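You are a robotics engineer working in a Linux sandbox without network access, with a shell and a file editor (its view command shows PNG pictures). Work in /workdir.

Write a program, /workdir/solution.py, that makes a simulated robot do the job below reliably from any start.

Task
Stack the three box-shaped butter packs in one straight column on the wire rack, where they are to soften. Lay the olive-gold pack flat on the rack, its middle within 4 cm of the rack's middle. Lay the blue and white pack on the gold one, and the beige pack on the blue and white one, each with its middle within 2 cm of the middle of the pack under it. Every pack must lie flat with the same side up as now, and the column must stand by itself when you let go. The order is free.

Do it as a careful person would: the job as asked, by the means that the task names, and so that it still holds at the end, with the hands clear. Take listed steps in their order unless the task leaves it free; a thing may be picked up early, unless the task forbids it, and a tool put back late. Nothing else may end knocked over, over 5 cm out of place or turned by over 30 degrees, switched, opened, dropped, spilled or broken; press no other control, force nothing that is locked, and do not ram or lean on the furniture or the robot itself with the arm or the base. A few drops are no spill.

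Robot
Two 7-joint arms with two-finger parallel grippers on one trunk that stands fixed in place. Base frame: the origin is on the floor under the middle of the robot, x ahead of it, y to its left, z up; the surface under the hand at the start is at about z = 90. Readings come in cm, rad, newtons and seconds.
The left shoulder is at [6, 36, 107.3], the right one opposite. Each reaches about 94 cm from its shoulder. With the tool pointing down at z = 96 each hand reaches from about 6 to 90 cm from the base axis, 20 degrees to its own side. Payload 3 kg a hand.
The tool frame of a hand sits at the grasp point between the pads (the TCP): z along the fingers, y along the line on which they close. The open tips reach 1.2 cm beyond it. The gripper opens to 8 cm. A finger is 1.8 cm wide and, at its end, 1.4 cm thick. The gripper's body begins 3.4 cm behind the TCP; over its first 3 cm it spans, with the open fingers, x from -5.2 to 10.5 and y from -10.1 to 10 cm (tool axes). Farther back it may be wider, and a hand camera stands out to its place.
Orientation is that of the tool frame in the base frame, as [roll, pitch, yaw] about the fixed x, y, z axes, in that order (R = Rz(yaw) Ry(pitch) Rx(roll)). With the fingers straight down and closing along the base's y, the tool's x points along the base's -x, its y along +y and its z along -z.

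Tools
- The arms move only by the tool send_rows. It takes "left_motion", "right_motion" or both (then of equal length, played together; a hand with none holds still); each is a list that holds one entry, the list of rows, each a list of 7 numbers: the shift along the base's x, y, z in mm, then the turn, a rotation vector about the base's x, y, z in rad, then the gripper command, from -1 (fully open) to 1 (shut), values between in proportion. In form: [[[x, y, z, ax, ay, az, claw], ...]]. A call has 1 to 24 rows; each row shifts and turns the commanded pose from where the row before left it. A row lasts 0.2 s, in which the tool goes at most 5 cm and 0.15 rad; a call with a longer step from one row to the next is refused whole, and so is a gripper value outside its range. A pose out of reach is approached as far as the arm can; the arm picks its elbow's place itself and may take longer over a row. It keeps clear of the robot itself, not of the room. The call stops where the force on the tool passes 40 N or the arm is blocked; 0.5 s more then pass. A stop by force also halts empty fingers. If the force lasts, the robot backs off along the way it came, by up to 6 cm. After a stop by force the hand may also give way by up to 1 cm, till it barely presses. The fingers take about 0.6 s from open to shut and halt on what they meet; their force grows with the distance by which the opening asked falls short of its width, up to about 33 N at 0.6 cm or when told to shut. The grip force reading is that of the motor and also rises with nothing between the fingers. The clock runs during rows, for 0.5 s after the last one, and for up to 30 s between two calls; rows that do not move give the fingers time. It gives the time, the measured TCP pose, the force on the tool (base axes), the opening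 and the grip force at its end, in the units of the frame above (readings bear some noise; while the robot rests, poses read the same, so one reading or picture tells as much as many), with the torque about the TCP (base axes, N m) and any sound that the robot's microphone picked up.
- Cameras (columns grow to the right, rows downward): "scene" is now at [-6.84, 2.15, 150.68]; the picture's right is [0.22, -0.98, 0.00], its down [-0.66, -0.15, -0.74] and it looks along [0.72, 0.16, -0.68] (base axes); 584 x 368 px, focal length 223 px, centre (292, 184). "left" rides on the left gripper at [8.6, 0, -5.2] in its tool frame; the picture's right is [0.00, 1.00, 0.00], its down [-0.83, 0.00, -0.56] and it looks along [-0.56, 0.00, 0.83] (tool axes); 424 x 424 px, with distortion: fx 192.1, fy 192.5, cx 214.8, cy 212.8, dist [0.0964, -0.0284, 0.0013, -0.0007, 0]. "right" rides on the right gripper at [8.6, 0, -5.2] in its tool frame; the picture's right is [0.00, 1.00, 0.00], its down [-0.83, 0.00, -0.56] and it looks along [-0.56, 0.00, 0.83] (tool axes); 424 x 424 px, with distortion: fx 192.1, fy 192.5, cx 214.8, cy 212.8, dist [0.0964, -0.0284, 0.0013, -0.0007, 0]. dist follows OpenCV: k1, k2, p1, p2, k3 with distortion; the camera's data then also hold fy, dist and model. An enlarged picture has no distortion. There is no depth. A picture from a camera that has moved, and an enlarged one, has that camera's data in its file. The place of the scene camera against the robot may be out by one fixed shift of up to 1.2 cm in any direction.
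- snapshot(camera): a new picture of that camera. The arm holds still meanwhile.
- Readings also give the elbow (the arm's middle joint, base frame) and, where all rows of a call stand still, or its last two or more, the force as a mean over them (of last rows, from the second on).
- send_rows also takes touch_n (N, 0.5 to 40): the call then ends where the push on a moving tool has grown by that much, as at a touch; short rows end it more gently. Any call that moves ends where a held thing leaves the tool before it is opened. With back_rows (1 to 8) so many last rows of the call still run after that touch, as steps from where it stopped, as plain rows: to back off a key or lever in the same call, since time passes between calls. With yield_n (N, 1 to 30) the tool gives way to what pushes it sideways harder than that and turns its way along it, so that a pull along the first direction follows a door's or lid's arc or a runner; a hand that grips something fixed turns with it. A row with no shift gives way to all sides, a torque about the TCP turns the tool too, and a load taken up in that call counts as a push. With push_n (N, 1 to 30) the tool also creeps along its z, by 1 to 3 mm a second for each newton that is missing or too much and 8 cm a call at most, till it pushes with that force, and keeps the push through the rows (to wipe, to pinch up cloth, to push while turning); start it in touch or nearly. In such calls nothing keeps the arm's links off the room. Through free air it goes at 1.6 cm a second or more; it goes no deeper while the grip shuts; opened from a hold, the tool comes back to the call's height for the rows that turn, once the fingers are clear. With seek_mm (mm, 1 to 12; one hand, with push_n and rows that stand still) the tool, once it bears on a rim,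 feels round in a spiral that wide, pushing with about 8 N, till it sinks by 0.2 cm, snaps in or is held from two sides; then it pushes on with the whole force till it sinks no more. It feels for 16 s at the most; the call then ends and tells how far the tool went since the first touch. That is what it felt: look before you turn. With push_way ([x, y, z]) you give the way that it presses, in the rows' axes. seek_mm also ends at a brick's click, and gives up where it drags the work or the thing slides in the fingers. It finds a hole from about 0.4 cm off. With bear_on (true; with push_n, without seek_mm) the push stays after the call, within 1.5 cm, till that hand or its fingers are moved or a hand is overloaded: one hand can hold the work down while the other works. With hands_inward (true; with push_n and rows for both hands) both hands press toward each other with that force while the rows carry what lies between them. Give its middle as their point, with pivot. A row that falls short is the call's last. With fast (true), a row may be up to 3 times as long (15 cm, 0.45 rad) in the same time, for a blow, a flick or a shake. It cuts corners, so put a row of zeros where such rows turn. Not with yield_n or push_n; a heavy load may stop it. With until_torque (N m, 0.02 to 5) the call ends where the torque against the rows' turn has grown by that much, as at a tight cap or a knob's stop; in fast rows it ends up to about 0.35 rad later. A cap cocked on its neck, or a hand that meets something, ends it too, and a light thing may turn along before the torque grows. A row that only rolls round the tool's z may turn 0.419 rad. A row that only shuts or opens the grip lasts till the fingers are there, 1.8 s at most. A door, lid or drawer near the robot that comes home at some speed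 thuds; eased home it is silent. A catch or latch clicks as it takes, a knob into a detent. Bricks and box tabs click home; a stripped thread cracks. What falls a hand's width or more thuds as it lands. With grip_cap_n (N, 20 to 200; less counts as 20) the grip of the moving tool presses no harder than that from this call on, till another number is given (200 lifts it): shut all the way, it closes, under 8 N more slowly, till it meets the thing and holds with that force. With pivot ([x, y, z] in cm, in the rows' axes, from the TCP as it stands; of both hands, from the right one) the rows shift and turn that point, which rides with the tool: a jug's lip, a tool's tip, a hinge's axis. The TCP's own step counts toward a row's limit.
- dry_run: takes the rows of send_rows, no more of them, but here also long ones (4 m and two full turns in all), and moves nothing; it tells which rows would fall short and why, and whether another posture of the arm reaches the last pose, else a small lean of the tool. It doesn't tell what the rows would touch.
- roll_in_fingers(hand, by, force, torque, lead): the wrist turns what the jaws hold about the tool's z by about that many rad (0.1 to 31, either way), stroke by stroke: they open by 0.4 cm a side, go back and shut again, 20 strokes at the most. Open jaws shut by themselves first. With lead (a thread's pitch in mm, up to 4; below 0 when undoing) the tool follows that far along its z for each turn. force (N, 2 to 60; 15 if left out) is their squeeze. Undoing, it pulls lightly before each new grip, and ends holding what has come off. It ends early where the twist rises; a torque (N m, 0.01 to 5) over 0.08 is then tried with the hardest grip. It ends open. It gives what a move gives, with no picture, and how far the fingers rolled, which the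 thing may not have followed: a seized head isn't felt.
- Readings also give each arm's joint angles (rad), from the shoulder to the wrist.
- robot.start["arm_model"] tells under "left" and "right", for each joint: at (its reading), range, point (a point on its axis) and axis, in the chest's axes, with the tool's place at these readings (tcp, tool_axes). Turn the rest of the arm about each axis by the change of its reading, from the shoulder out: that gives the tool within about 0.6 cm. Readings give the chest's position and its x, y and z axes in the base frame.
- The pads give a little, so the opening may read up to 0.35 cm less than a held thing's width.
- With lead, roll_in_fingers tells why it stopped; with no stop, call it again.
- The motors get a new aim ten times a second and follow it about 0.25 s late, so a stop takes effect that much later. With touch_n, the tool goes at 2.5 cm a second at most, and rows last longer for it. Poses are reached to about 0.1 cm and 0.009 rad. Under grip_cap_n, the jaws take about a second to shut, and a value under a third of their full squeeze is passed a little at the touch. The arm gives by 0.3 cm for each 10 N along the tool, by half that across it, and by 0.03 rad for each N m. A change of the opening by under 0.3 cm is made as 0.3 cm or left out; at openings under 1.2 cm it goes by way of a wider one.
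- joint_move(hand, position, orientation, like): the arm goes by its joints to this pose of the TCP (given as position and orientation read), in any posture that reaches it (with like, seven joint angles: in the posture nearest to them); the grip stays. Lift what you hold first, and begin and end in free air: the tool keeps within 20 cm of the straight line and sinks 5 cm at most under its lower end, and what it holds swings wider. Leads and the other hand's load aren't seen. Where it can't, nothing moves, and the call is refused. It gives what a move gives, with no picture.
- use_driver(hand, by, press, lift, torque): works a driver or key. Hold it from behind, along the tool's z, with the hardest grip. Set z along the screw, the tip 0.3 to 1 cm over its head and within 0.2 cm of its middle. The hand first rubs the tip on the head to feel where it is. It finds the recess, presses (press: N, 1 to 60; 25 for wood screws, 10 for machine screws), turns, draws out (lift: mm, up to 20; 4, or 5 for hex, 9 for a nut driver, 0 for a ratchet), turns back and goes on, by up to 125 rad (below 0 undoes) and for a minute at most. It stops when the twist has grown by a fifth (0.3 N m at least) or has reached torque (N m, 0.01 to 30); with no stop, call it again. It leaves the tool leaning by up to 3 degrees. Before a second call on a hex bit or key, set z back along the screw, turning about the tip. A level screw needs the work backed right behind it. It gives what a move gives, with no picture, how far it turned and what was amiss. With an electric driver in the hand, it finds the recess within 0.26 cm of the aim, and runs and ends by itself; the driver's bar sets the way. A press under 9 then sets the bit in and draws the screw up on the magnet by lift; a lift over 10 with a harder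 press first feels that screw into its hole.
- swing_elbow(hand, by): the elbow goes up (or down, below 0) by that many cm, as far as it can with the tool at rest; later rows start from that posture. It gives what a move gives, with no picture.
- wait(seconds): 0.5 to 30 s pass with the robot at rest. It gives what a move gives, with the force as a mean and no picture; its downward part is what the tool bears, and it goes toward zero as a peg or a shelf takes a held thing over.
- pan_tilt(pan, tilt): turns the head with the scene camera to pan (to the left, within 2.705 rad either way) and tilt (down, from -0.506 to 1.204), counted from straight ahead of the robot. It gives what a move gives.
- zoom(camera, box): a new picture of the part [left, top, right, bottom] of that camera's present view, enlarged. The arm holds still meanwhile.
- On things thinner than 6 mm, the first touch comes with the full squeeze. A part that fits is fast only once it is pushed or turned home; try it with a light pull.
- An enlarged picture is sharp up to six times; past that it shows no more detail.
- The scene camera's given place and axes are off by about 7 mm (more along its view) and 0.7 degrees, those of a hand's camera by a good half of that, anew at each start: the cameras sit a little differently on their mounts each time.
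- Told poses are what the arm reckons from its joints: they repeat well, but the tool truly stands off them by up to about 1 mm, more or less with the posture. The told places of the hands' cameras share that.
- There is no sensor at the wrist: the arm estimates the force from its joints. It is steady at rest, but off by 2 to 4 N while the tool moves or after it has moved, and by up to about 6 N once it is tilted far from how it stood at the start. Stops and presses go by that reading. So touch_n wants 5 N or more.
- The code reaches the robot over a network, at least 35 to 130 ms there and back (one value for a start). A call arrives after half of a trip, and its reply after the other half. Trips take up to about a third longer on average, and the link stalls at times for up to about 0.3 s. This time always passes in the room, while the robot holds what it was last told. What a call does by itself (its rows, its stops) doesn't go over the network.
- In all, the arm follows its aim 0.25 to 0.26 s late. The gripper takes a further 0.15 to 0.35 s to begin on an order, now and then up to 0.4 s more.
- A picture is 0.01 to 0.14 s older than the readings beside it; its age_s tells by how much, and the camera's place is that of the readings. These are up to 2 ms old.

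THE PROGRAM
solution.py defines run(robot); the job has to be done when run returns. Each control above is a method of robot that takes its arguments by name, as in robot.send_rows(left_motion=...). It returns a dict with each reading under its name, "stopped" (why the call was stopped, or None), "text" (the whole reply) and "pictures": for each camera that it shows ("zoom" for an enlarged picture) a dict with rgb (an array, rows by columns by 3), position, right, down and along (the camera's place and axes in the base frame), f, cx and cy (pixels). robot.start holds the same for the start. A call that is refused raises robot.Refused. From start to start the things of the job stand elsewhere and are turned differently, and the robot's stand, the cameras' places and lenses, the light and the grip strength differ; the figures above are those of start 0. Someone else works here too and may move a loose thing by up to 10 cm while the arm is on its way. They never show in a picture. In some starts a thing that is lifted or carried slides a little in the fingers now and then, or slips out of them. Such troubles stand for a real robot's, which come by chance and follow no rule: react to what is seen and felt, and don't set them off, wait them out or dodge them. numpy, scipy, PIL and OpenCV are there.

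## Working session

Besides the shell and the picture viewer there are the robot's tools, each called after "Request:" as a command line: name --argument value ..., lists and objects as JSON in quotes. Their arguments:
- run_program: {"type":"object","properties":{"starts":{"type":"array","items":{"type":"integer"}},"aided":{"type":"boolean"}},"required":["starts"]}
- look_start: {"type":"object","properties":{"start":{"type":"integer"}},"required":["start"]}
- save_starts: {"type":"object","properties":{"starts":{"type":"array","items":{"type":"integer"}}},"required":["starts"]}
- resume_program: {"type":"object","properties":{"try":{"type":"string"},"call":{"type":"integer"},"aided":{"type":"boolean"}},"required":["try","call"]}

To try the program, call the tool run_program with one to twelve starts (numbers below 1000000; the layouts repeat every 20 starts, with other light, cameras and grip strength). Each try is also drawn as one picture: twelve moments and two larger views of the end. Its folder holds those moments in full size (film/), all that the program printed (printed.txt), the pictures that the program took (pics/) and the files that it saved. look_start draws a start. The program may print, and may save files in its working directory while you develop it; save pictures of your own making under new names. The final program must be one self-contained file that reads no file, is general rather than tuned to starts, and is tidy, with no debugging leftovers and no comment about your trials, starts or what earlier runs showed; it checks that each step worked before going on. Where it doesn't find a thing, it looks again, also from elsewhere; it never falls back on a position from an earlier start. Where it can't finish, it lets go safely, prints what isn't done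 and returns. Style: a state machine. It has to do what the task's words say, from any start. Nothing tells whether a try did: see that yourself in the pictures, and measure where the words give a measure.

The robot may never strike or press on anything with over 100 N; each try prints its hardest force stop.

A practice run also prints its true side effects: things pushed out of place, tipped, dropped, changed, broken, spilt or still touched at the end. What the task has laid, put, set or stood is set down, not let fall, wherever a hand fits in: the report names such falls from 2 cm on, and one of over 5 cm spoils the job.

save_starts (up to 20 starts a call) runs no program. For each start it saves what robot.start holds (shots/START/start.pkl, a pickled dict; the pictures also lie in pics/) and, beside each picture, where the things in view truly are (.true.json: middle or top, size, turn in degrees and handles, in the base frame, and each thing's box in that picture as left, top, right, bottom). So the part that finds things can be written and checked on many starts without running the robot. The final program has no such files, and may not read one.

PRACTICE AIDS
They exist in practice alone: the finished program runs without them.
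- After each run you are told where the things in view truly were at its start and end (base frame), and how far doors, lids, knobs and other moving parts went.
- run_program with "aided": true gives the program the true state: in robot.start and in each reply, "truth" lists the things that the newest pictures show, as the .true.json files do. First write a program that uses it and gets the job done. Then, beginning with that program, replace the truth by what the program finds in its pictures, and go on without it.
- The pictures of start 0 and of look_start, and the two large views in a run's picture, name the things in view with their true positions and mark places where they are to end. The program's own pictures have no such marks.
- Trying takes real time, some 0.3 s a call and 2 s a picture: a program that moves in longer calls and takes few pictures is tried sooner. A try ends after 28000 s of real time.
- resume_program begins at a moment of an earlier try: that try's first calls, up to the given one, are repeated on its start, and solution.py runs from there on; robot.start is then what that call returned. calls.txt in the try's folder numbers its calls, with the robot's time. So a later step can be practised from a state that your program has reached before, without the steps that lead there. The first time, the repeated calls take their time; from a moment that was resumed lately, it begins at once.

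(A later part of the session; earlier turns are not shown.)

```bash
cd /workdir && wc -l src/*.py && cat src/a_head.py src/c_arm.py
```

```text
  148 src/a_head.py
  294 src/b_vision.py
  194 src/c_arm.py
  206 src/d_scene.py
  183 src/e_plan.py
  284 src/f_job.py
 1309 total
"""Stack the gold, the blue and white, and the beige butter pack on the wire rack.

The head camera finds the packs and the rack; the hand cameras measure a pack before it
is gripped, in the fingers, and against the pack below. A state machine (Job) always works
on the lowest pack that is out of place, so a pack that was moved, slipped or came to lie
badly is simply found and handled again. Lengths are in cm and angles in rad.
"""
import itertools
from collections import Counter
from dataclasses import dataclass
from enum import Enum, auto

import cv2
import numpy as np
from scipy.spatial.transform import Rotation

ORDER = ("gold", "blue", "beige")
TABLE_Z = 90.0
PACK_HALF = np.array([5.0, 3.1, 2.0])
RACK_HALF = np.array([20.0, 13.0, 0.9])
UP = np.array([0.0, 0.0, 1.0])
LEVEL = np.array([1.0, 1.0, 0.0])
DEG = np.pi / 180


# ------------------------------------------------------------------------------ geometry

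def wrap(angle, period=2 * np.pi):
    return (angle + period / 2) % period - period / 2


def unit(vector):
    return vector / max(np.linalg.norm(vector), 1e-9)


def turn_z(angle):
    c, s = np.cos(angle), np.sin(angle)
    return np.array([[c, -s, 0], [s, c, 0], [0, 0, 1]])


def turn_y(angle):
    c, s = np.cos(angle), np.sin(angle)
    return np.array([[c, 0, s], [0, 1, 0], [-s, 0, c]])


def grid(*values):
    return np.array(list(itertools.product(*values)), float)


def nearest_axis(vector):
    index = np.abs(vector).argmax()
    return np.sign(vector[index]) * np.eye(3)[index]


@dataclass
class Pose:
    """A place, and the frame's axes as columns. A pack's x is its length, its z its label."""
    centre: np.ndarray
    axes: np.ndarray

    @staticmethod
    def flat(x, y, z, yaw):
        return Pose(np.array([x, y, z], float), turn_z(yaw))

    @property
    def up(self):
        """Which of its own axes points up."""
        return nearest_axis(self.axes[2])

    @property
    def tumbled(self):
        return self.up[2] != 1

    @property
    def tilt(self):
        return np.arccos(min(self.axes[2] @ self.up, 1))

    @property
    def yaw(self):
        """The heading square to the line on which fingers close round a pack that lies so."""
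        across = self.axes[:, 2 if self.up[1] else 1]
        return np.arctan2(-across[0], across[1])

    def squared(self, direction=UP):
        """The pose, turned by the least so that one of its axes lies along the direction."""
        swing = np.cross(self.axes @ nearest_axis(direction @ self.axes), direction)
        turn = Rotation.from_rotvec(unit(swing) * np.arcsin(np.linalg.norm(swing)))
        return Pose(self.centre, turn.as_matrix() @ self.axes)

    def __matmul__(self, other):
        return Pose(self.to_outer(other.centre), self.axes @ other.axes)

    def inverse(self):
        return Pose(-self.axes.T @ self.centre, self.axes.T)

    def shifted(self, shift):
        return Pose(self.centre + shift, self.axes)

    def to_outer(self, points):
        return points @ self.axes.T + self.centre

    def to_inner(self, points):
        return (points - self.centre) @ self.axes

    def apart(self, other):
        """The horizontal distance between the two middles."""
        return np.linalg.norm((self.centre - other.centre)[:2])

    def askew(self, other):
        """The angle between the two lengthwise lines, seen from above."""
        return abs(wrap(self.yaw - other.yaw, np.pi))


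def half_height(pack):
    return np.abs(pack.up) @ PACK_HALF


def lying_at(pack, floor):
    """The pack, levelled, with its lowest face at the height `floor`."""
    return Pose(pack.centre * LEVEL + (floor + half_height(pack)) * UP, pack.squared().axes)


def sole(pack, scale=1.0):
    """Points of the pack's lowest face, with that face enlarged by the scale."""
    points = np.insert(SOLE * scale, np.abs(pack.up).argmax(), -pack.up.sum(), axis=1)
    return pack.to_outer(points * PACK_HALF)


SOLE = grid(np.linspace(-1, 1, 5), np.linspace(-1, 1, 3))
HULL = grid(np.linspace(-1, 1, 5), np.linspace(-1, 1, 3), [-1, 1]) * PACK_HALF
WIDE = 1.45


class Terrain:
    """The table top with some (pose, half size) blocks on it, as a field of heights."""

    def __init__(self, blocks):
        self.blocks = blocks

    def height(self, points, margin=0.0):
        z = np.full(points.shape[:-1], TABLE_Z)
        for pose, half in self.blocks:
            inside = (np.abs((points - pose.centre) * LEVEL @ pose.axes) <= half + margin).all(-1)
            z[inside] = np.maximum(z[inside], pose.centre[2] + np.abs(pose.axes[2]) @ half)
        return z

    def clearance(self, points, margin):
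        return (points[..., 2] - self.height(points, margin)).min(-1)


# ---------------------------------------------------------------------------------- arms

OPEN, SHUT = -1.0, 1.0
MAX_LEAN = 60 * DEG
HOVER = 7.5  # how far a hand stands back from a pack to look at it
CARRY_GAP = 3.3  # what a carried pack keeps between itself and all below it
FREE_GAP = 4.0  # the same for an empty hand


class Setback(Exception):
    """A step did not work as it should."""


@dataclass
class Stance:
    """A pose of the tool with a level closing line. The hand's camera faces the heading."""
    point: np.ndarray
    heading: float
    lean: float

    @property
    def pose(self):
        return Pose(self.point, turn_z(self.heading) @ turn_y(-self.lean) * (-1, 1, -1))

    def shifted(self, shift):
        return Stance(self.point + shift, self.heading, self.lean)

    def backed(self, distance):
        return self.shifted(-distance * self.pose.axes[:, 2])

    def turn_to(self, other):
        return np.hypot(other.heading - self.heading, other.lean - self.lean)

    def line_to(self, other, step):
        """The stances after this one on the straight way to the other, one for each row."""
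        way = other.point - self.point
        count = int(np.ceil(max(np.linalg.norm(way) / step, self.turn_to(other) / 0.11, 1)))
        return [Stance(self.point + share * way, self.heading + share * (other.heading - self.heading),
                       self.lean + share * (other.lean - self.lean))
                for share in np.arange(1, count + 1) / count]


def underside(opening):
    """Points of the hand that can meet something from above: fingers, palm and camera."""
    half = opening / 2
    return np.vstack([grid([-0.9, 0.9], [-half - 1.4, -half, half, half + 1.4], [1.2]),
                      grid([-1.0, 1.0], [-half - 2.6, half + 2.6], [-1.2]),
                      grid([-5.2, 0, 5.2], np.linspace(-10, 10, 7), [-3.4]),
                      grid([8.0, 10.5], [-3, 0, 3], [-3.4])])


OPEN_HAND, SHUT_HAND = underside(8.0), underside(0.0)


class Arm:
    """One arm: its reach, its motions and its camera."""

    def __init__(self, robot, side):
        self.robot, self.side = robot, side
        self.readings = robot.start
        self.claw = OPEN
        self.camera_shift = np.zeros(3)
        model = robot.start["arm_model"][side]
        joints, along = np.array(model["point"]), np.array(model["tool_axes"][2])
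        self.shoulder = joints[0] + robot.start["chest position"]
        self.span = np.linalg.norm(joints[3] - joints[1]) + np.linalg.norm(joints[5] - joints[3])
        hand = model["tcp"] - joints[5]
        self.wrist_back = hand @ along
        self.wrist_aside = np.linalg.norm(hand - self.wrist_back * along)
        self.home = Stance(np.array([48.0, np.sign(self.shoulder[1]) * 37, TABLE_Z + 26]), 0.0, 0.0)

    @property
    def pose(self):
        turn = Rotation.from_euler("xyz", self.readings[f"{self.side}_orientation"])
        return Pose(np.array(self.readings[f"{self.side}_position"]), turn.as_matrix())

    @property
    def stance(self):
        pose = self.pose
        return Stance(pose.centre, np.arctan2(-pose.axes[0, 1], pose.axes[1, 1]), np.arcsin(-pose.axes[2, 0]))

    @property
    def opening(self):
        return self.readings[f"{self.side}_opening"]

    @property
    def holds_pack(self):
        return self.claw == SHUT and np.abs(self.opening - 2 * PACK_HALF[1:]).min() < 0.45

    def bearing(self, point):
        return np.arctan2(point[1] - self.shoulder[1], point[0] - self.shoulder[0])

    def slack(self, stance):
        """How much farther the arm could stretch from this stance; below zero it is out of reach."""
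        if abs(stance.heading - self.bearing(stance.point)) > 110 * DEG or abs(stance.lean) > MAX_LEAN:
            return -np.inf
        along = stance.pose.axes[:, 2]
        wrist = stance.point - self.wrist_back * along - self.shoulder
        aside = np.linalg.norm(np.cross(wrist, along)) - self.wrist_aside
        return self.span - np.hypot(wrist @ along, aside)

    def strain(self, stance):
        """How awkward a stance is, by a hand twisted far round or a wrist close to the other arm."""
        twist = abs(stance.heading - self.bearing(stance.point))
        across = -np.sign(self.shoulder[1]) * stance.backed(self.wrist_back + HOVER).point[1]
        return max(0, twist / DEG - 95) / 15 + max(0, across - 16) / 4

    def within_reach(self, stance):
        while -np.inf < self.slack(stance) < 0:
            stance = stance.shifted(0.3 * unit((self.shoulder - stance.point) * LEVEL))
        return stance

    def _send(self, rows, **options):
        self.readings = self.robot.send_rows(**{f"{self.side}_motion": [rows]}, **options)
        return self.readings["stopped"]

    def grip(self, claw):
        self.claw = claw
        self._send([[0.0] * 6 + [claw]])

    def follow(self, stances, step, **options):
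        """Goes through the stances at `step` cm a row at most. Gives why it was stopped, or None."""
        way = [self.stance]
        for stance in stances:
            way += way[-1].line_to(stance, step)
        rows = []
        for a, b in itertools.pairwise([self.pose] + [stance.pose for stance in way[1:]]):
            shift, turn = 10 * (b.centre - a.centre), Rotation.from_matrix(b.axes @ a.axes.T).as_rotvec()
            parts = int(max(np.linalg.norm(shift) / 49, np.linalg.norm(turn) / 0.145)) + 1
            rows += [[*shift / parts, *turn / parts, self.claw]] * parts
        for first in range(0, len(rows), 24):
            stopped = self._send(rows[first:first + 24], **options)
            if stopped:
                return stopped
        return None

    def move(self, stances, step=3.0):
        """Follows the stances, and raises a Setback unless it gets to the last."""
        stopped = self.follow(stances, step)
        if stopped:
            raise Setback(stopped)
        if np.linalg.norm(self.stance.point - stances[-1].point) > 1 or self.stance.turn_to(stances[-1]) > 0.1:
            raise Setback(f"the {self.side} arm fell short")

    def feel(self, stance, step, force):
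        """Goes gently to the stance. Tells whether it touched something on the way."""
        return bool(self.follow([stance], step, touch_n=force))

    def travel(self, goal, terrain, load=None):
        """Goes to the goal, or over it, as high as the terrain demands of the hand and its load."""
        body, gap, step = OPEN_HAND, FREE_GAP, 4.5
        if load is not None:
            body, gap, step = np.vstack([OPEN_HAND, load.to_outer(HULL)]), CARRY_GAP, 2.5
        line = [self.stance] + self.stance.line_to(goal, 0.7 * step)
        heights = np.array([stance.point[2] for stance in line])
        room = terrain.clearance(np.array([stance.pose.to_outer(body) for stance in line]), 3.0)
        index = np.arange(len(line))
        ramps = heights + np.maximum(gap - room, 0) - 0.7 * step * np.abs(index - index[:, None])
        self.move([self.within_reach(stance.shifted(rise * UP))
                   for stance, rise in zip(line, ramps.max(1) - heights)], step)

    def park(self, terrain):
        """Goes home, by its joints if they have wound so far that they bar the straight way."""
        joints = f"{self.side}_joint angles"
        if np.linalg.norm(self.pose.centre - self.home.point) < 1:
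            return
        try:
            self.travel(self.home, terrain)
            if np.abs(np.subtract(self.readings[joints], self.robot.start[joints])).max() < 1.2:
                return
        except Setback:
            self.move([self.within_reach(self.stance.shifted((self.home.point - self.pose.centre) * UP))])
        self.readings = self.robot.joint_move(hand=self.side, position=self.home.point.tolist(),
                                              orientation=[np.pi, 0.0, np.pi], like=self.robot.start[joints])

    def look(self):
        """Gives the hand camera's view, with the parts that the hand itself hides marked."""
        reply = self.robot.snapshot(camera=self.side)
        self.readings = {**self.readings, **reply}
        view = View(reply["pictures"][self.side], self.pose.axes @ self.camera_shift)
        parts = [((0, 0, -6), (3.2, 11, 2.6))]
        for sign in (-1, 1):
            parts += [((0, sign * (self.opening / 2 + 1), -0.3), (1.1, 1.0, 1.6)),
                      ((0, sign * (self.opening / 2 + 3), -2.4), (1.1, 2.6, 1.0))]
        view.hide([(self.pose @ Pose.flat(*centre, 0), np.array(half)) for centre, half in parts])
        return view

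    def look_over(self, point, terrain):
        """Gives the hand camera's view of the surroundings of a point, from high above."""
        above = (point - 8 * unit((point - self.shoulder) * LEVEL)) * LEVEL + (TABLE_Z + 24) * UP
        self.travel(self.within_reach(Stance(above, self.bearing(above), 0.0)), terrain)
        return self.look()
```

```bash
cd /workdir && cat src/f_job.py
```

```text
# ------------------------------------------------------------------------- state machine

class State(Enum):
    SURVEY = auto()
    CALIBRATE = auto()
    SEARCH = auto()
    INSPECT = auto()
    PLAN = auto()
    APPROACH = auto()
    SLIDE = auto()
    GRASP = auto()
    CARRY = auto()
    ALIGN = auto()
    SET_DOWN = auto()
    RECOVER = auto()
    FINISH = auto()
    END = auto()


MAX_STEPS, MAX_SETBACKS, MAX_REPEATS, MAX_INSPECTIONS = 300, 25, 6, 4


def in_fingers(tool, pack):
    """The pack's pose in the tool's frame, with the pads lying flat on its sides."""
    held = tool.inverse() @ pack
    return Pose(held.centre * (1, 0, 1), held.axes).squared(np.array([0.0, 1.0, 0.0]))


class Job:
    """Each state is a method of the same name, which gives the next state."""

    def __init__(self, robot):
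        self.robot = robot
        self.arms = [Arm(robot, side) for side in ("left", "right")]
        self.head = Head(robot)
        self.scene = Scene()
        self.planner = Planner(self.scene, self.arms)
        self.task = None
        self.held = None  # the gripped pack's pose in the tool's frame
        self.calibrated = False
        self.inspections = 0

    def run(self):
        state, setbacks, visits = State.SURVEY, 0, Counter()
        for step in itertools.count():
            if state is State.END:
                return
            if step > MAX_STEPS or setbacks > MAX_SETBACKS:
                state = State.FINISH
            if state in (State.SURVEY, State.RECOVER):
                visits.clear()
            visits[state] += 1
            try:
                if visits[state] > MAX_REPEATS:
                    raise Setback("the measurements do not settle")
                state = getattr(self, state.name.lower())()
            except (Setback, self.robot.Refused) as reason:
                print(f"{state.name.lower()}: {reason}")
                setbacks += 1
                state = State.RECOVER

    @property
    def arm(self):
        return self.task.take.arm

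    def _park(self, but=None):
        for arm in self.arms:
            if arm is not but:
                arm.park(self.scene.terrain())

    def _look_over(self, arm, point):
        self._park(but=arm)
        return arm.look_over(point, self.scene.terrain())

    def survey(self):
        self._park()
        self.scene.update(self.head.look(WORK_AREA), ("rack", *ORDER))
        if self.scene.missing:
            return State.SEARCH
        return State.PLAN if self.calibrated else State.CALIBRATE

    def calibrate(self):
        """Measures the packs with the nearest hand's camera, and corrects the head camera by them."""
        scene, seen = self.scene, dict(self.scene.packs)
        middle = np.median([pose.centre for pose in seen.values()], axis=0)
        arm = min(self.arms, key=lambda arm: np.linalg.norm(arm.shoulder - middle))
        self.calibrated = True
        scene.update(self._look_over(arm, middle), ORDER)
        self.head.correct((seen[name], scene.packs[name]) for name in ORDER if name not in scene.missing)
        scene.first_seen.clear()
        return State.SURVEY

    def search(self):
        for view in self._other_views():
            self.scene.update(view, set(self.scene.missing))
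            if not self.scene.missing:
                break
        return State.PLAN

    def _other_views(self):
        for arm in self.arms:
            for x, y in ((55, 20), (55, 0), (75, 12)):
                yield self._look_over(arm, np.array([x, np.sign(arm.shoulder[1]) * y, TABLE_Z]))
        self._park()
        for area in SIDE_AREAS:
            yield self.head.look(area)

    def plan(self):
        to_do = self.scene.to_do()
        if not to_do or self.scene.missing & {"rack", to_do[0]}:
            return State.FINISH
        self.task = self.planner.plan(to_do)
        return State.APPROACH if self.task else State.INSPECT

    def inspect(self):
        """Has a closer look, with each hand in turn, at a pack for which no move was found."""
        self.inspections += 1
        if self.inspections > MAX_INSPECTIONS:
            return State.FINISH
        scene, to_do = self.scene, self.scene.to_do()
        scene.update(self._look_over(self.arms[self.inspections % 2], scene.packs[to_do[0]].centre), to_do)
        return State.SEARCH if scene.missing else State.PLAN

    def approach(self):
        """Hovers over the pack, and goes on only if it lies where the plan expects it."""
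        scene, name, take = self.scene, self.task.name, self.task.take
        self._park(but=self.arm)
        lean = min(take.stance.lean, 0.1) if take.pack.up[0] else take.stance.lean
        self.arm.travel(Stance(take.stance.point, take.stance.heading, lean).backed(HOVER), scene.terrain())
        scene.update(self.arm.look(), [name])
        if name in scene.missing:
            raise Setback(f"the {name} pack is no longer there")
        pack = scene.packs[name]
        off, turned = pack.centre - take.pack.centre, wrap(pack.yaw - take.pack.yaw, np.pi)
        take.stance = take.stance.shifted(off)
        if self.task.slides:
            return State.SLIDE if np.linalg.norm(off) < 2 else State.PLAN
        if np.linalg.norm(off) > 0.6 or abs(turned) > 7 * DEG or pack.axes[:, 2] @ take.pack.axes[:, 2] < 0.9:
            return State.PLAN
        take.stance.heading += turned
        if lean != take.stance.lean:
            self.arm.travel(take.stance.backed(HOVER), scene.terrain())
        return State.GRASP

    def slide(self):
        arm, name, stance = self.arm, self.task.name, self.task.take.stance
        print(f"Sliding the {name} pack to where it can be gripped.")
        arm.grip(SHUT)
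        arm.move([stance.shifted(2.5 * UP)], 1.5)
        if not arm.feel(stance.shifted(-UP), 0.4, 5) or arm.pose.centre[2] > stance.point[2] + 1.5:
            raise Setback(f"the top of the {name} pack was not felt")
        shift = self.task.release.pack.centre - self.task.take.pack.centre
        arm.follow([arm.stance.shifted(shift)], 0.6, push_n=8, push_way=[0, 0, -1])
        self.scene.packs[name] = self.task.release.pack
        arm.move([arm.stance.backed(HOVER)])
        arm.grip(OPEN)
        return State.SURVEY

    def grasp(self):
        arm, name = self.arm, self.task.name
        pack = self.scene.packs[name]
        if arm.feel(self.task.take.stance, 0.5, 8):
            raise Setback(f"the fingers met something on their way round the {name} pack")
        view = arm.look()
        found = fit(PackMatch(view, name, self.scene.blocks(name), pack.tumbled), [pack], (1.5, 1, 1, 0, 0, 0.04),
                    turn_z(arm.stance.heading), np.array([0, 0, 0.01, 0, 0, 1]))
        depth_error = view.axes[2] * (pack.centre[2] - found.pose.centre[2]) / min(view.axes[2, 2], -0.5)
        seen = found.pose.shifted(depth_error)
        if found.quality < FAIR_FIT or seen.apart(pack) > 1.0:
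            raise Setback(f"the {name} pack is not squarely between the fingers")
        arm.grip(SHUT)
        if not arm.holds_pack:
            raise Setback(f"the fingers did not close on the {name} pack")
        if not pack.tumbled:
            self.scene.fallen.discard(name)
            arm.camera_shift = arm.camera_shift + (pack.tilt < TILTED) * depth_error @ arm.pose.axes
        self.held = in_fingers(arm.pose, seen)
        return State.CARRY

    def _release_stance(self):
        """Where the hand has to be for the pack, as it sits in the fingers, to lie at its goal."""
        release = self.task.release
        heading = release.stance.heading + wrap(release.pack.yaw - release.stance.heading, np.pi / 2)
        stance = Stance(release.pack.centre, heading, level_lean(self.held, release.pack.up))
        return stance.shifted(-stance.pose.axes @ self.held.centre)

    def _check_hold(self):
        if not self.arm.holds_pack:
            raise Setback(f"the {self.task.name} pack slipped out of the fingers")

    def carry(self):
        release = self._release_stance()
        if self.arm.slack(release) < -0.6:
            raise Setback(f"the {self.task.name} pack can't be brought to its place in this grip")
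        self.arm.travel(release.shifted(CARRY_GAP * UP), self.scene.terrain(self.task.name), self.held)
        self._check_hold()
        return State.ALIGN

    def align(self):
        """Measures the pack in the fingers and the pack under it in one picture."""
        arm, task = self.arm, self.task
        view, frame = arm.look(), turn_z(arm.stance.heading)
        self._check_hold()
        pack = arm.pose @ self.held
        found = fit(PackMatch(view, task.name, (), pack.tumbled), [pack], (1.2, 0.4, 0.8, 0, 0.1, 0), frame,
                    np.array([0.005, 0.01, 0.02, 0, 1.5, 0]))
        if found.quality > FAIR_FIT:
            held = in_fingers(arm.pose, found.pose)
            turned = Rotation.from_matrix(held.axes @ self.held.axes.T).magnitude() > 4 * DEG
            self.held = held if turned else Pose(held.centre, self.held.axes)
        if task.onto:
            lower = fit(PackMatch(view, task.onto, [(found.pose, PACK_HALF)]), [self.scene.packs[task.onto]],
                        (2.5, 2.5, 0, 0, 0, 0.08), frame, np.array([0.002, 0.002, 0, 0, 0, 2]))
            if lower.quality < FAIR_FIT or lower.shown < 0.25:
                raise Setback(f"the {task.onto} pack is no longer under the hand")
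            sight_error = (arm.pose @ self.held).centre - found.pose.centre
            self.scene.packs[task.onto] = lower.pose.shifted(sight_error * LEVEL)
            task.release.pack = self.scene.goal(task.name)
        off = (self._release_stance().point - arm.pose.centre) * LEVEL
        return State.CARRY if np.linalg.norm(off) > 1.2 else State.SET_DOWN

    def set_down(self):
        arm, name, release = self.arm, self.task.name, self._release_stance()
        arm.move([release.shifted(2.5 * UP)], 1.5)
        for tolerance in (0.5, 0.5, 1.0 if self.task.onto else 2.0):
            touched = arm.feel(release.shifted(-2.4 * UP), 0.3, 6)
            self._check_hold()
            if touched and arm.pose.centre[2] < release.point[2] + tolerance:
                break
        else:
            raise Setback(f"the {name} pack did not meet its support at the right height")
        goal = self.task.release.pack
        laid = lying_at(arm.pose @ self.held, goal.centre[2] - half_height(goal))
        self.scene.packs[name] = laid
        print(f"The {name} pack is set down at x = {laid.centre[0]:.1f}, y = {laid.centre[1]:.1f}.")
        self._let_go(arm)
        return State.SURVEY

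    def _let_go(self, arm):
        self.held = None
        arm.grip(OPEN)
        arm.follow([arm.within_reach(arm.stance.backed(HOVER))], 2.5)

    def recover(self):
        """Frees the hand: a pack that it still holds is put aside, else it opens and backs off."""
        if self.task is None:
            return State.SURVEY
        arm, name = self.arm, self.task.name
        if self.held is None:
            self.planner.failures.append(self.task.take)
        elif arm.holds_pack:
            self.planner.failures.append(self.task.release)
            pack = arm.pose @ self.held
            aside = self.planner.aside(name, [(Hold(arm, pack, arm.stance, 0), pack.up)])
            self.task = aside or self.task
            return State.CARRY if aside else State.FINISH
        else:
            self.scene.note_fall(name, arm.pose @ self.held)
        self._let_go(arm)
        self.task = None
        return State.SURVEY

    def finish(self):
        """Leaves the hands empty and clear, and tells how far the job has come."""
        to_do = self.scene.to_do()
        try:
            for arm in self.arms:
                if arm.holds_pack:
                    arm.feel(arm.stance.shifted((TABLE_Z + 1.5 - arm.pose.centre[2]) * UP), 0.4, 6)
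                if arm.claw == SHUT:
                    self._let_go(arm)
                arm.park(self.scene.terrain())
        except (Setback, self.robot.Refused) as reason:
            print(f"The hands could not be drawn clear: {reason}")
        if self.scene.missing:
            print(f"Not found: {', '.join(sorted(self.scene.missing))}.")
        print(f"Not done, still to be stacked: {', '.join(to_do)}." if to_do else "The column stands on the rack.")
        return State.END


def run(robot):
    Job(robot).run()
```

```bash
cd /workdir && cat src/d_scene.py src/e_plan.py
```

```text
# --------------------------------------------------------------------------------- scene

GOOD_FIT, FAIR_FIT = 0.72, 0.6
TILTED = 6 * DEG
LIES = [np.roll(np.eye(3), by, axis=1) for by in range(3)]  # flat, on an end, on a side
HALF_TURNS = [np.diag(signs) for signs in grid([1, -1], [1, -1], [1, -1]) if signs.prod() > 0]
WORK_AREA = grid([32, 100], [-33, 42], [TABLE_Z])
SIDE_AREAS = (WORK_AREA + (0, -35, 0), WORK_AREA + (0, 35, 0))


class Head:
    """The head camera, and the turn that brings it into line with the arms."""

    def __init__(self, robot):
        self.robot = robot
        self.turn = np.eye(3)
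        robot.pan_tilt(pan=0.08, tilt=0.68)
        self.whole = View(robot.snapshot(camera="scene")["pictures"]["scene"])

    def look(self, area):
        pixels = np.clip(self.whole.project(area)[0], 0, self.whole.depth.shape[::-1])
        box = [int(value) for value in (*pixels.min(0), *pixels.max(0))]
        return View(self.robot.zoom(camera="scene", box=box)["pictures"]["zoom"], turn=self.turn)

    def correct(self, pairs):
        """Takes pairs of where the head saw a thing and where it really is."""
        turns = [np.cross(*(unit(pose.centre - self.whole.place) for pose in pair)) for pair in pairs]
        turns = [turn for turn in turns if np.linalg.norm(turn) < 4 * DEG]
        if turns:
            self.turn = Rotation.from_rotvec(np.median(turns, axis=0)).as_matrix() @ self.turn


class Scene:
    """Where the rack and the packs were last seen, and which of them are not found now."""

    def __init__(self):
        self.rack = None
        self.packs = {}
        self.first_seen = {}
        self.labels = {}  # each pack's print, as it first showed
        self.missing = {"rack", *ORDER}
        self.fallen = set()  # these may lie with any side up

    def blocks(self, without=None, below=np.inf):
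        return [(pose, PACK_HALF) for name, pose in self.packs.items()
                if name != without and name not in self.missing and pose.centre[2] < below]

    def terrain(self, without=None, below=np.inf):
        return Terrain(self.blocks(without, below) + ([(self.rack, RACK_HALF)] if self.rack else []))

    def update(self, view, names):
        """Looks for the named things: first where they were, from the top down, then everywhere."""
        if "rack" in names:
            self._note("rack", self._find_rack(view))
        packs = [name for name in ORDER if name in names]
        packs.sort(key=lambda name: -self.packs[name].centre[2] if name in self.packs else 0)
        for name in packs:
            if name not in self.fallen & self.missing:
                self._note(name, self._find_pack(view, name, everywhere=False))
        for name in packs:
            if name in self.missing:
                self._note(name, self._find_pack(view, name, everywhere=True))

    def note_fall(self, name, pose):
        """Notes that the pack fell from this pose, so that it has to be sought afresh."""
        self.packs[name] = lying_at(pose, self.terrain(name).height(pose.centre[None])[0])
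        self.fallen.add(name)
        self.missing.add(name)

    def _note(self, name, pose):
        if pose is None:
            self.missing.add(name)
            return
        self.missing.discard(name)
        if name == "rack":
            self.rack = pose
        else:
            self.packs[name] = pose
            self.first_seen.setdefault(name, pose)

    def _find_rack(self, view):
        match, z, spread = RackMatch(view, self.blocks()), TABLE_Z + RACK_HALF[2], (3, 3, 2, 0, 0, 0.2)
        fits = [fit(match, [self.rack], spread)] if self.rack else []
        if not fits or fits[0].quality < GOOD_FIT:
            fits += search(match, TABLE_Z, spread=spread)
        best = max(fits, key=lambda found: found.score)
        return view.at_height(best.pose, z) if best.score > (GOOD_FIT + FAIR_FIT) / 2 else None

    def _find_pack(self, view, name, everywhere):
        others, last = self.blocks(name), self.packs.get(name)
        any_side_up = name in self.fallen and (everywhere or last.tumbled)
        match = PackMatch(view, name, others, any_side_up)

        def merit(found):
            moved = found.pose.apart(last) if last else 16
            clash = any((np.abs(pose.to_inner(found.pose.centre)) < half + 1).all() for pose, half in others)
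            return found.quality - 0.006 * moved - 2 * max(0, 0.33 - found.shown) - clash

        fits = [fit(match, [last], (3, 3, 0, 0, 0, 0.15))] if last else []
        if everywhere:
            floors = {TABLE_Z} | ({round(last.centre[2] - half_height(last), 1)} if last else set())
            for floor, lie in itertools.product(floors, LIES if any_side_up else LIES[:1]):
                fits += search(match, floor, lie)
            stacked = [pose.shifted(side * 2 * half[2] * UP) for pose, half in others for side in (-1, 1)]
            fits += [fit(match, [seed], (3, 3, 0, 0, 0, 0.4)) for seed in stacked if seed.centre[2] > TABLE_Z + 1]
        fits = [self._settle(match, name, found) for axis in range(3)
                for found in sorted((one for one in fits if one.pose.up[axis]), key=merit)[-3:]]
        fits = [found for found in fits if merit(found) > (FAIR_FIT if everywhere else GOOD_FIT)]
        if not fits:
            return None
        if name in self.fallen:
            labelled = [(merit(found), *self._with_label(match, name, found.pose)) for found in fits]
            return max(labelled, key=lambda one: one[0] + 0.15 * min(one[2], 0.8) - 0.02 * one[1].tumbled)[1]
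        pose = max(fits, key=merit).pose
        if self.labels.get(name) is None:
            self.labels[name] = match.print_on(pose)
        return pose

    def _with_label(self, match, name, pose):
        """Tells the label from the underside by the print, or else by how the pack lay before.

        Gives the pose with its z at the label, and how strongly the print shows.
        """
        options, share = [Pose(pose.centre, pose.axes @ turn) for turn in HALF_TURNS], 0.0
        pattern, label = match.print_on(pose), self.labels.get(name)
        if pattern is not None and label is not None:
            share = share_of_print(pattern, label)
            options = [one for one in options if (one.to_inner(match.view.place)[2] > 0) == (share > 0.2)]
        return max(options, key=lambda one: (one.axes * self.packs[name].axes).sum()), share

    def _support(self, name, pose, scale=WIDE):
        """The heights of what is under a pack's sole, enlarged by the scale."""
        return self.terrain(name, below=pose.centre[2] + half_height(pose)).height(sole(pose, scale)).round(1)

    def _settle(self, match, name, found):
        """Refits a pack so that it lies on what is under it: flat, or tilted over an edge."""
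        pose, last = found.pose, self.packs.get(name)
        support, flat, rise = self._support(name, pose), pose.squared(), half_height(pose)
        kept = {round(last.centre[2], 1)} if last and last.tilt < 0.01 and name not in self.fallen else set()

        def on_level(z):
            same = abs(z - pose.centre[2]) < 0.1 and pose.tilt < 0.01
            one = found if same else fit(match, [match.view.at_height(flat, z)], (1.5, 1.5, 0, 0, 0, 0.15))
            rests = z in kept or abs(self._support(name, one.pose, 0.5).max() + rise - z) < 0.5
            return one.score - (0 if rests else 0.1), one

        best = max(map(on_level, sorted(kept.union((support + rise).round(1)))), key=lambda pair: pair[0])[1]
        for floor in np.unique(support)[:-1]:
            tilted = self._fit_tilted(match, name, flat, np.maximum(support, floor))
            if tilted and tilted.score > best.score + 0.015:
                best = tilted
        return best

    def _fit_tilted(self, match, name, flat, support):
        """Fits a pack with one edge on the lowest and its sole on the highest part of its support."""
        uphill = unit((support - support.mean()) @ sole(flat) * LEVEL)
        tip = Rotation.from_rotvec(min(np.ptp(support) / 7.5, 0.6) * np.cross(uphill, UP)).as_matrix()
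        z = support.min() + half_height(flat) + 0.5 + 0.4 * np.ptp(support)
        seed = match.view.at_height(Pose(flat.centre, tip @ flat.axes), z)
        found = fit(match, [seed], (1.5, 1.5, 0, 0.25, 0.25, 0.2), stiffness=np.array([0, 0, 0, 0.3, 0.3, 0]),
                    floor=support.min())
        under = np.maximum(self._support(name, found.pose), support.min())
        propped = np.cov(under, sole(found.pose)[:, 2])[0, 1] > 0.05
        return found if propped and found.pose.tilt > TILTED else None

    @staticmethod
    def under(name):
        """The name of the pack that belongs under this one, or None."""
        return (None, *ORDER)[ORDER.index(name)]

    def goal(self, name):
        if self.under(name):
            return self.packs[self.under(name)].shifted(2 * PACK_HALF[2] * UP)
        return Pose.flat(*self.rack.centre + (RACK_HALF[2] + PACK_HALF[2]) * UP, self.packs[name].yaw)

    def lying_on(self, name):
        pack = self.packs[name]
        area = Terrain([(pack, PACK_HALF)])
        return [other for other, pose in self.packs.items() if other not in self.missing
                and pose.centre[2] > pack.centre[2] + 1.5 and area.height(sole(pose)).max() > TABLE_Z]

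    def in_place(self, name):
        if self.missing & {name, "rack"} or self.packs[name].tumbled:
            return False
        pack, goal = self.packs[name], self.goal(name)
        limit = (1.2 if self.under(name) else 2.6) + (0.4 if self.lying_on(name) else 0)
        return (pack.apart(goal) < limit and abs(pack.centre[2] - goal.centre[2]) < 1
                and pack.tilt < TILTED and pack.askew(goal) < 15 * DEG)

    def to_do(self):
        """The lowest pack that is out of place, and all that belong above it."""
        return list(itertools.dropwhile(self.in_place, ORDER))

    def spare_places(self, name):
        """Free, level places between those where the rack and the packs have stood."""
        terrain = self.terrain(name)
        corners = [pose.centre for pose in (self.rack, *self.first_seen.values())]
        spots = {tuple((a + share * (b - a))[:2].round()) for a, b in itertools.combinations(corners, 2)
                 for share in np.linspace(0, 1, 7)}
        for spot, yaw in itertools.product(sorted(spots), np.arange(0, 180, 30) * DEG):
            around = terrain.height(sole(Pose.flat(*spot, 0, yaw), WIDE))
            place = Pose.flat(*spot, around[0] + PACK_HALF[2], yaw)
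            if np.ptp(around) < 0.1 and around[0] < TABLE_Z + 3 and (name == ORDER[0] or place.apart(self.rack) > 16):
                yield place


# ------------------------------------------------------------------------------ planning

LEANS = {0.0, 0.17, 0.35}  # a leaning hand reaches farther
TURN_LEAN = 45 * DEG
RELAY_COST = 1.5  # of setting a pack down on the way, so that it can be taken anew


def level_lean(held, up=UP):
    """The hand's lean at which a pack with this pose in the tool's frame has its axis `up` on top."""
    return np.arctan2(-held.axes[0] @ up, -held.axes[2] @ up)


@dataclass
class Hold:
    """One way for a hand to be at a pack."""
    arm: Arm
    pack: Pose
    stance: Stance
    cost: float

    def __post_init__(self):
        self.held = self.stance.pose.inverse() @ self.pack
        self.level = round(level_lean(self.held), 2)


@dataclass
class Plan:
    """Taking a pack and releasing it elsewhere; with `slides`, pressing on it and sliding it there."""
    name: str
    take: Hold
    release: Hold
    onto: str = None
    slides: bool = False

    @property
    def cost(self):
        here, take, release = self.take.arm.stance, self.take.stance, self.release.stance
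        way = np.linalg.norm(here.point - take.point) + np.linalg.norm(take.point - release.point)
        return self.take.cost + self.release.cost + 0.01 * way + 0.3 * take.turn_to(release) + 0.1 * here.turn_to(take)


def cheapest(options):
    return min(options, key=lambda option: option.cost, default=None)


class Planner:
    """Chooses the arm, the hand's heading and lean, and the place for the next pack."""

    def __init__(self, scene, arms):
        self.scene, self.arms = scene, arms
        self.failures = []

    def plan(self, to_do):
        name, scene = to_do[0], self.scene
        in_way = [other for other in to_do[1:] if other not in scene.missing
                  and (other in scene.lying_on(name) or scene.packs[other].apart(scene.goal(name)) < 14)]
        if in_way:
            name = max(in_way, key=lambda other: scene.packs[other].centre[2])
        pack, terrain = scene.packs[name], scene.terrain(name)
        if not in_way and not pack.tumbled:
            return self.to_column(name) or self.slide(name)
        return (self.aside(name, self.turns(pack, terrain))
                or self.aside(name, [(take, pack.up) for take in self.grasps(pack, terrain)]) or self.slide(name))

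    def _hold(self, arm, pack, stance, terrain, hand):
        """The hold with its cost, or None if the arm can't reach it or the hand has no room."""
        slack = min(arm.slack(stance), arm.slack(stance.backed(HOVER)))
        if slack < 0.1:
            return None
        body = np.array([stance.backed(by).pose.to_outer(hand) for by in (0, HOVER / 2, HOVER)])
        if terrain.clearance(body, 0.5).min() < 0.3:
            return None
        tight = terrain.clearance(body, 2.0).min() < 0.3
        failed = sum(hold.arm is arm and hold.stance.turn_to(stance) < 0.1 and hold.pack.apart(pack) < 1.5
                     for hold in self.failures)
        return Hold(arm, pack, stance, abs(stance.lean) + max(0, 2 - slack) + arm.strain(stance) + tight + failed)

    def grasps(self, pack, terrain, leans=LEANS):
        """All ways to have the open fingers round the pack's width."""
        found, point = [], pack.centre + (half_height(pack) - PACK_HALF[2]) * UP
        for arm, turn, lean in itertools.product(self.arms, (0, np.pi), sorted(leans)):
            deep, shallow = (Stance(point + rise * UP, wrap(pack.yaw + turn), lean)
                             for rise in (0.3 + 2 * abs(lean), 1.4))
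            found.append(self._hold(arm, pack, deep, terrain, OPEN_HAND)
                         or self._hold(arm, pack, shallow, terrain, OPEN_HAND))
        return [hold for hold in found if hold]

    @staticmethod
    def transfer(name, takes, releases, onto=None):
        return cheapest(Plan(name, take, release, onto) for take in takes for release in releases
                        if take.arm is release.arm and take.level == release.level)

    def turns(self, pack, terrain):
        """The grasps for a quarter turn toward lying label up, each with the axis that then points up.

        The turn is about the closing line: from a side or the label onto an end, and from there flat.
        """
        found, on_end = [], pack.up[0] != 0
        for arm, turn in itertools.product(self.arms, (0, np.pi)) if pack.tumbled else ():
            stance = Stance(pack.centre, wrap(pack.yaw + turn), TURN_LEAN if on_end else -TURN_LEAN)
            up = nearest_axis(-stance.pose.axes[:, 2] * LEVEL @ pack.axes)
            stance.point = pack.to_outer((pack.up + up) * (PACK_HALF - 1.8))
            take = self._hold(arm, pack, stance, terrain, OPEN_HAND)
            if take and (up[2] == 1 or not on_end):
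                found.append((take, up))
        return found

    def aside(self, name, takes):
        """To a spare place, by one of the (grasp, axis that is to point up) pairs."""
        terrain, plans = self.scene.terrain(name), []
        for (take, up), place, turn in itertools.product(takes, self.scene.spare_places(name), (0, np.pi)):
            stance = Stance(place.centre, wrap(place.yaw + turn), level_lean(take.held, up))
            carried = stance.pose @ take.held
            laid = lying_at(Pose(place.centre, carried.axes), place.centre[2] - PACK_HALF[2])
            release = self._hold(take.arm, laid, stance.shifted(laid.centre - carried.centre), terrain, OPEN_HAND)
            if release and (laid.apart(take.pack) > 3 or release.stance.turn_to(take.stance) > 0.3):
                plans.append(Plan(name, take, release))
        best, limit = None, np.inf
        for plan in itertools.takewhile(lambda plan: plan.cost < limit, sorted(plans, key=lambda plan: plan.cost)):
            cost, laid = plan.cost, plan.release.pack
            if laid.tumbled:
                cost += min((take.cost - TURN_LEAN for take, _ in self.turns(laid, terrain)), default=np.inf)
            if cost < limit:
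                best, limit = plan, cost
        return best

    def to_column(self, name):
        """Straight to the column, or to a place from which an arm can take it on."""
        scene, terrain = self.scene, self.scene.terrain(name)
        takes = self.grasps(scene.packs[name], terrain)
        goal = scene.goal(name) if scene.under(name) else self.column_foot()
        leans = LEANS | {take.level for take in takes}
        releases = self.grasps(goal, terrain, leans)
        best = self.transfer(name, takes, releases, scene.under(name))
        cost = best.cost if best else np.inf
        for place in scene.spare_places(name) if cost > RELAY_COST + 1 else ():
            between = self.grasps(place, terrain, leans)
            legs = self.transfer(name, takes, between), self.transfer(name, between, releases)
            if all(legs) and legs[0].cost + legs[1].cost + RELAY_COST < cost:
                best, cost = legs[0], legs[0].cost + legs[1].cost + RELAY_COST
        return best

    def column_foot(self):
        """The lowest pack's goal, turned so that the packs are brought there most easily."""
        scene, bare = self.scene, Terrain([])
        takes = {name: self.grasps(Pose.flat(*pose.centre, pose.yaw), bare) for name, pose in scene.packs.items()}

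        def effort(foot):
            total = 0.0
            for name in takes:
                releases = self.grasps(foot.shifted(ORDER.index(name) * 2 * PACK_HALF[2] * UP), bare)
                direct = self.transfer(name, takes[name], releases)
                by_relay = cheapest(releases).cost + RELAY_COST + 2 if releases else 20
                total += min(direct.cost, by_relay) if direct else by_relay
            return total

        middle = scene.goal(ORDER[0]).centre
        return min((Pose.flat(*middle, yaw) for yaw in np.arange(0, 180, 10) * DEG), key=effort)

    def slide(self, name):
        """Sliding a pack that is too far off or hemmed in to where it can be gripped."""
        pack, terrain = self.scene.packs[name], self.scene.terrain(name)
        known = [self.scene.rack, *self.scene.first_seen.values()]
        plans = []
        for direction, length in itertools.product(np.arange(0, 360, 30) * DEG, (4, 8)):
            shift = turn_z(direction)[:, 0] * length
            end = pack.shifted(shift)
            swept = np.array([sole(pack.shifted(share * shift)) for share in (0.4, 0.7, 1)])
            grasp = cheapest(self.grasps(end, terrain))
            astray = min(map(end.apart, known)) > max(min(map(pack.apart, known)), 8)
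            if not grasp or astray or terrain.height(swept).max() > pack.centre[2] - half_height(pack) + 1:
                continue
            spot = pack.to_outer(0.2 * PACK_HALF * (unit(shift) @ pack.axes)) + (half_height(pack) + 1.3) * UP
            for arm, turn, lean in itertools.product(self.arms, np.arange(-90, 91, 45), (0, 15, 25, 32, 38, 42)):
                stance = Stance(spot, arm.bearing(spot) + turn * DEG, lean * DEG)
                take = self._hold(arm, pack, stance, terrain, SHUT_HAND)
                release = take and self._hold(arm, end, stance.shifted(shift), terrain, SHUT_HAND)
                if release:
                    release.cost += 2 * grasp.cost
                    plans.append(Plan(name, take, release, slides=True))
        return cheapest(plans)
```

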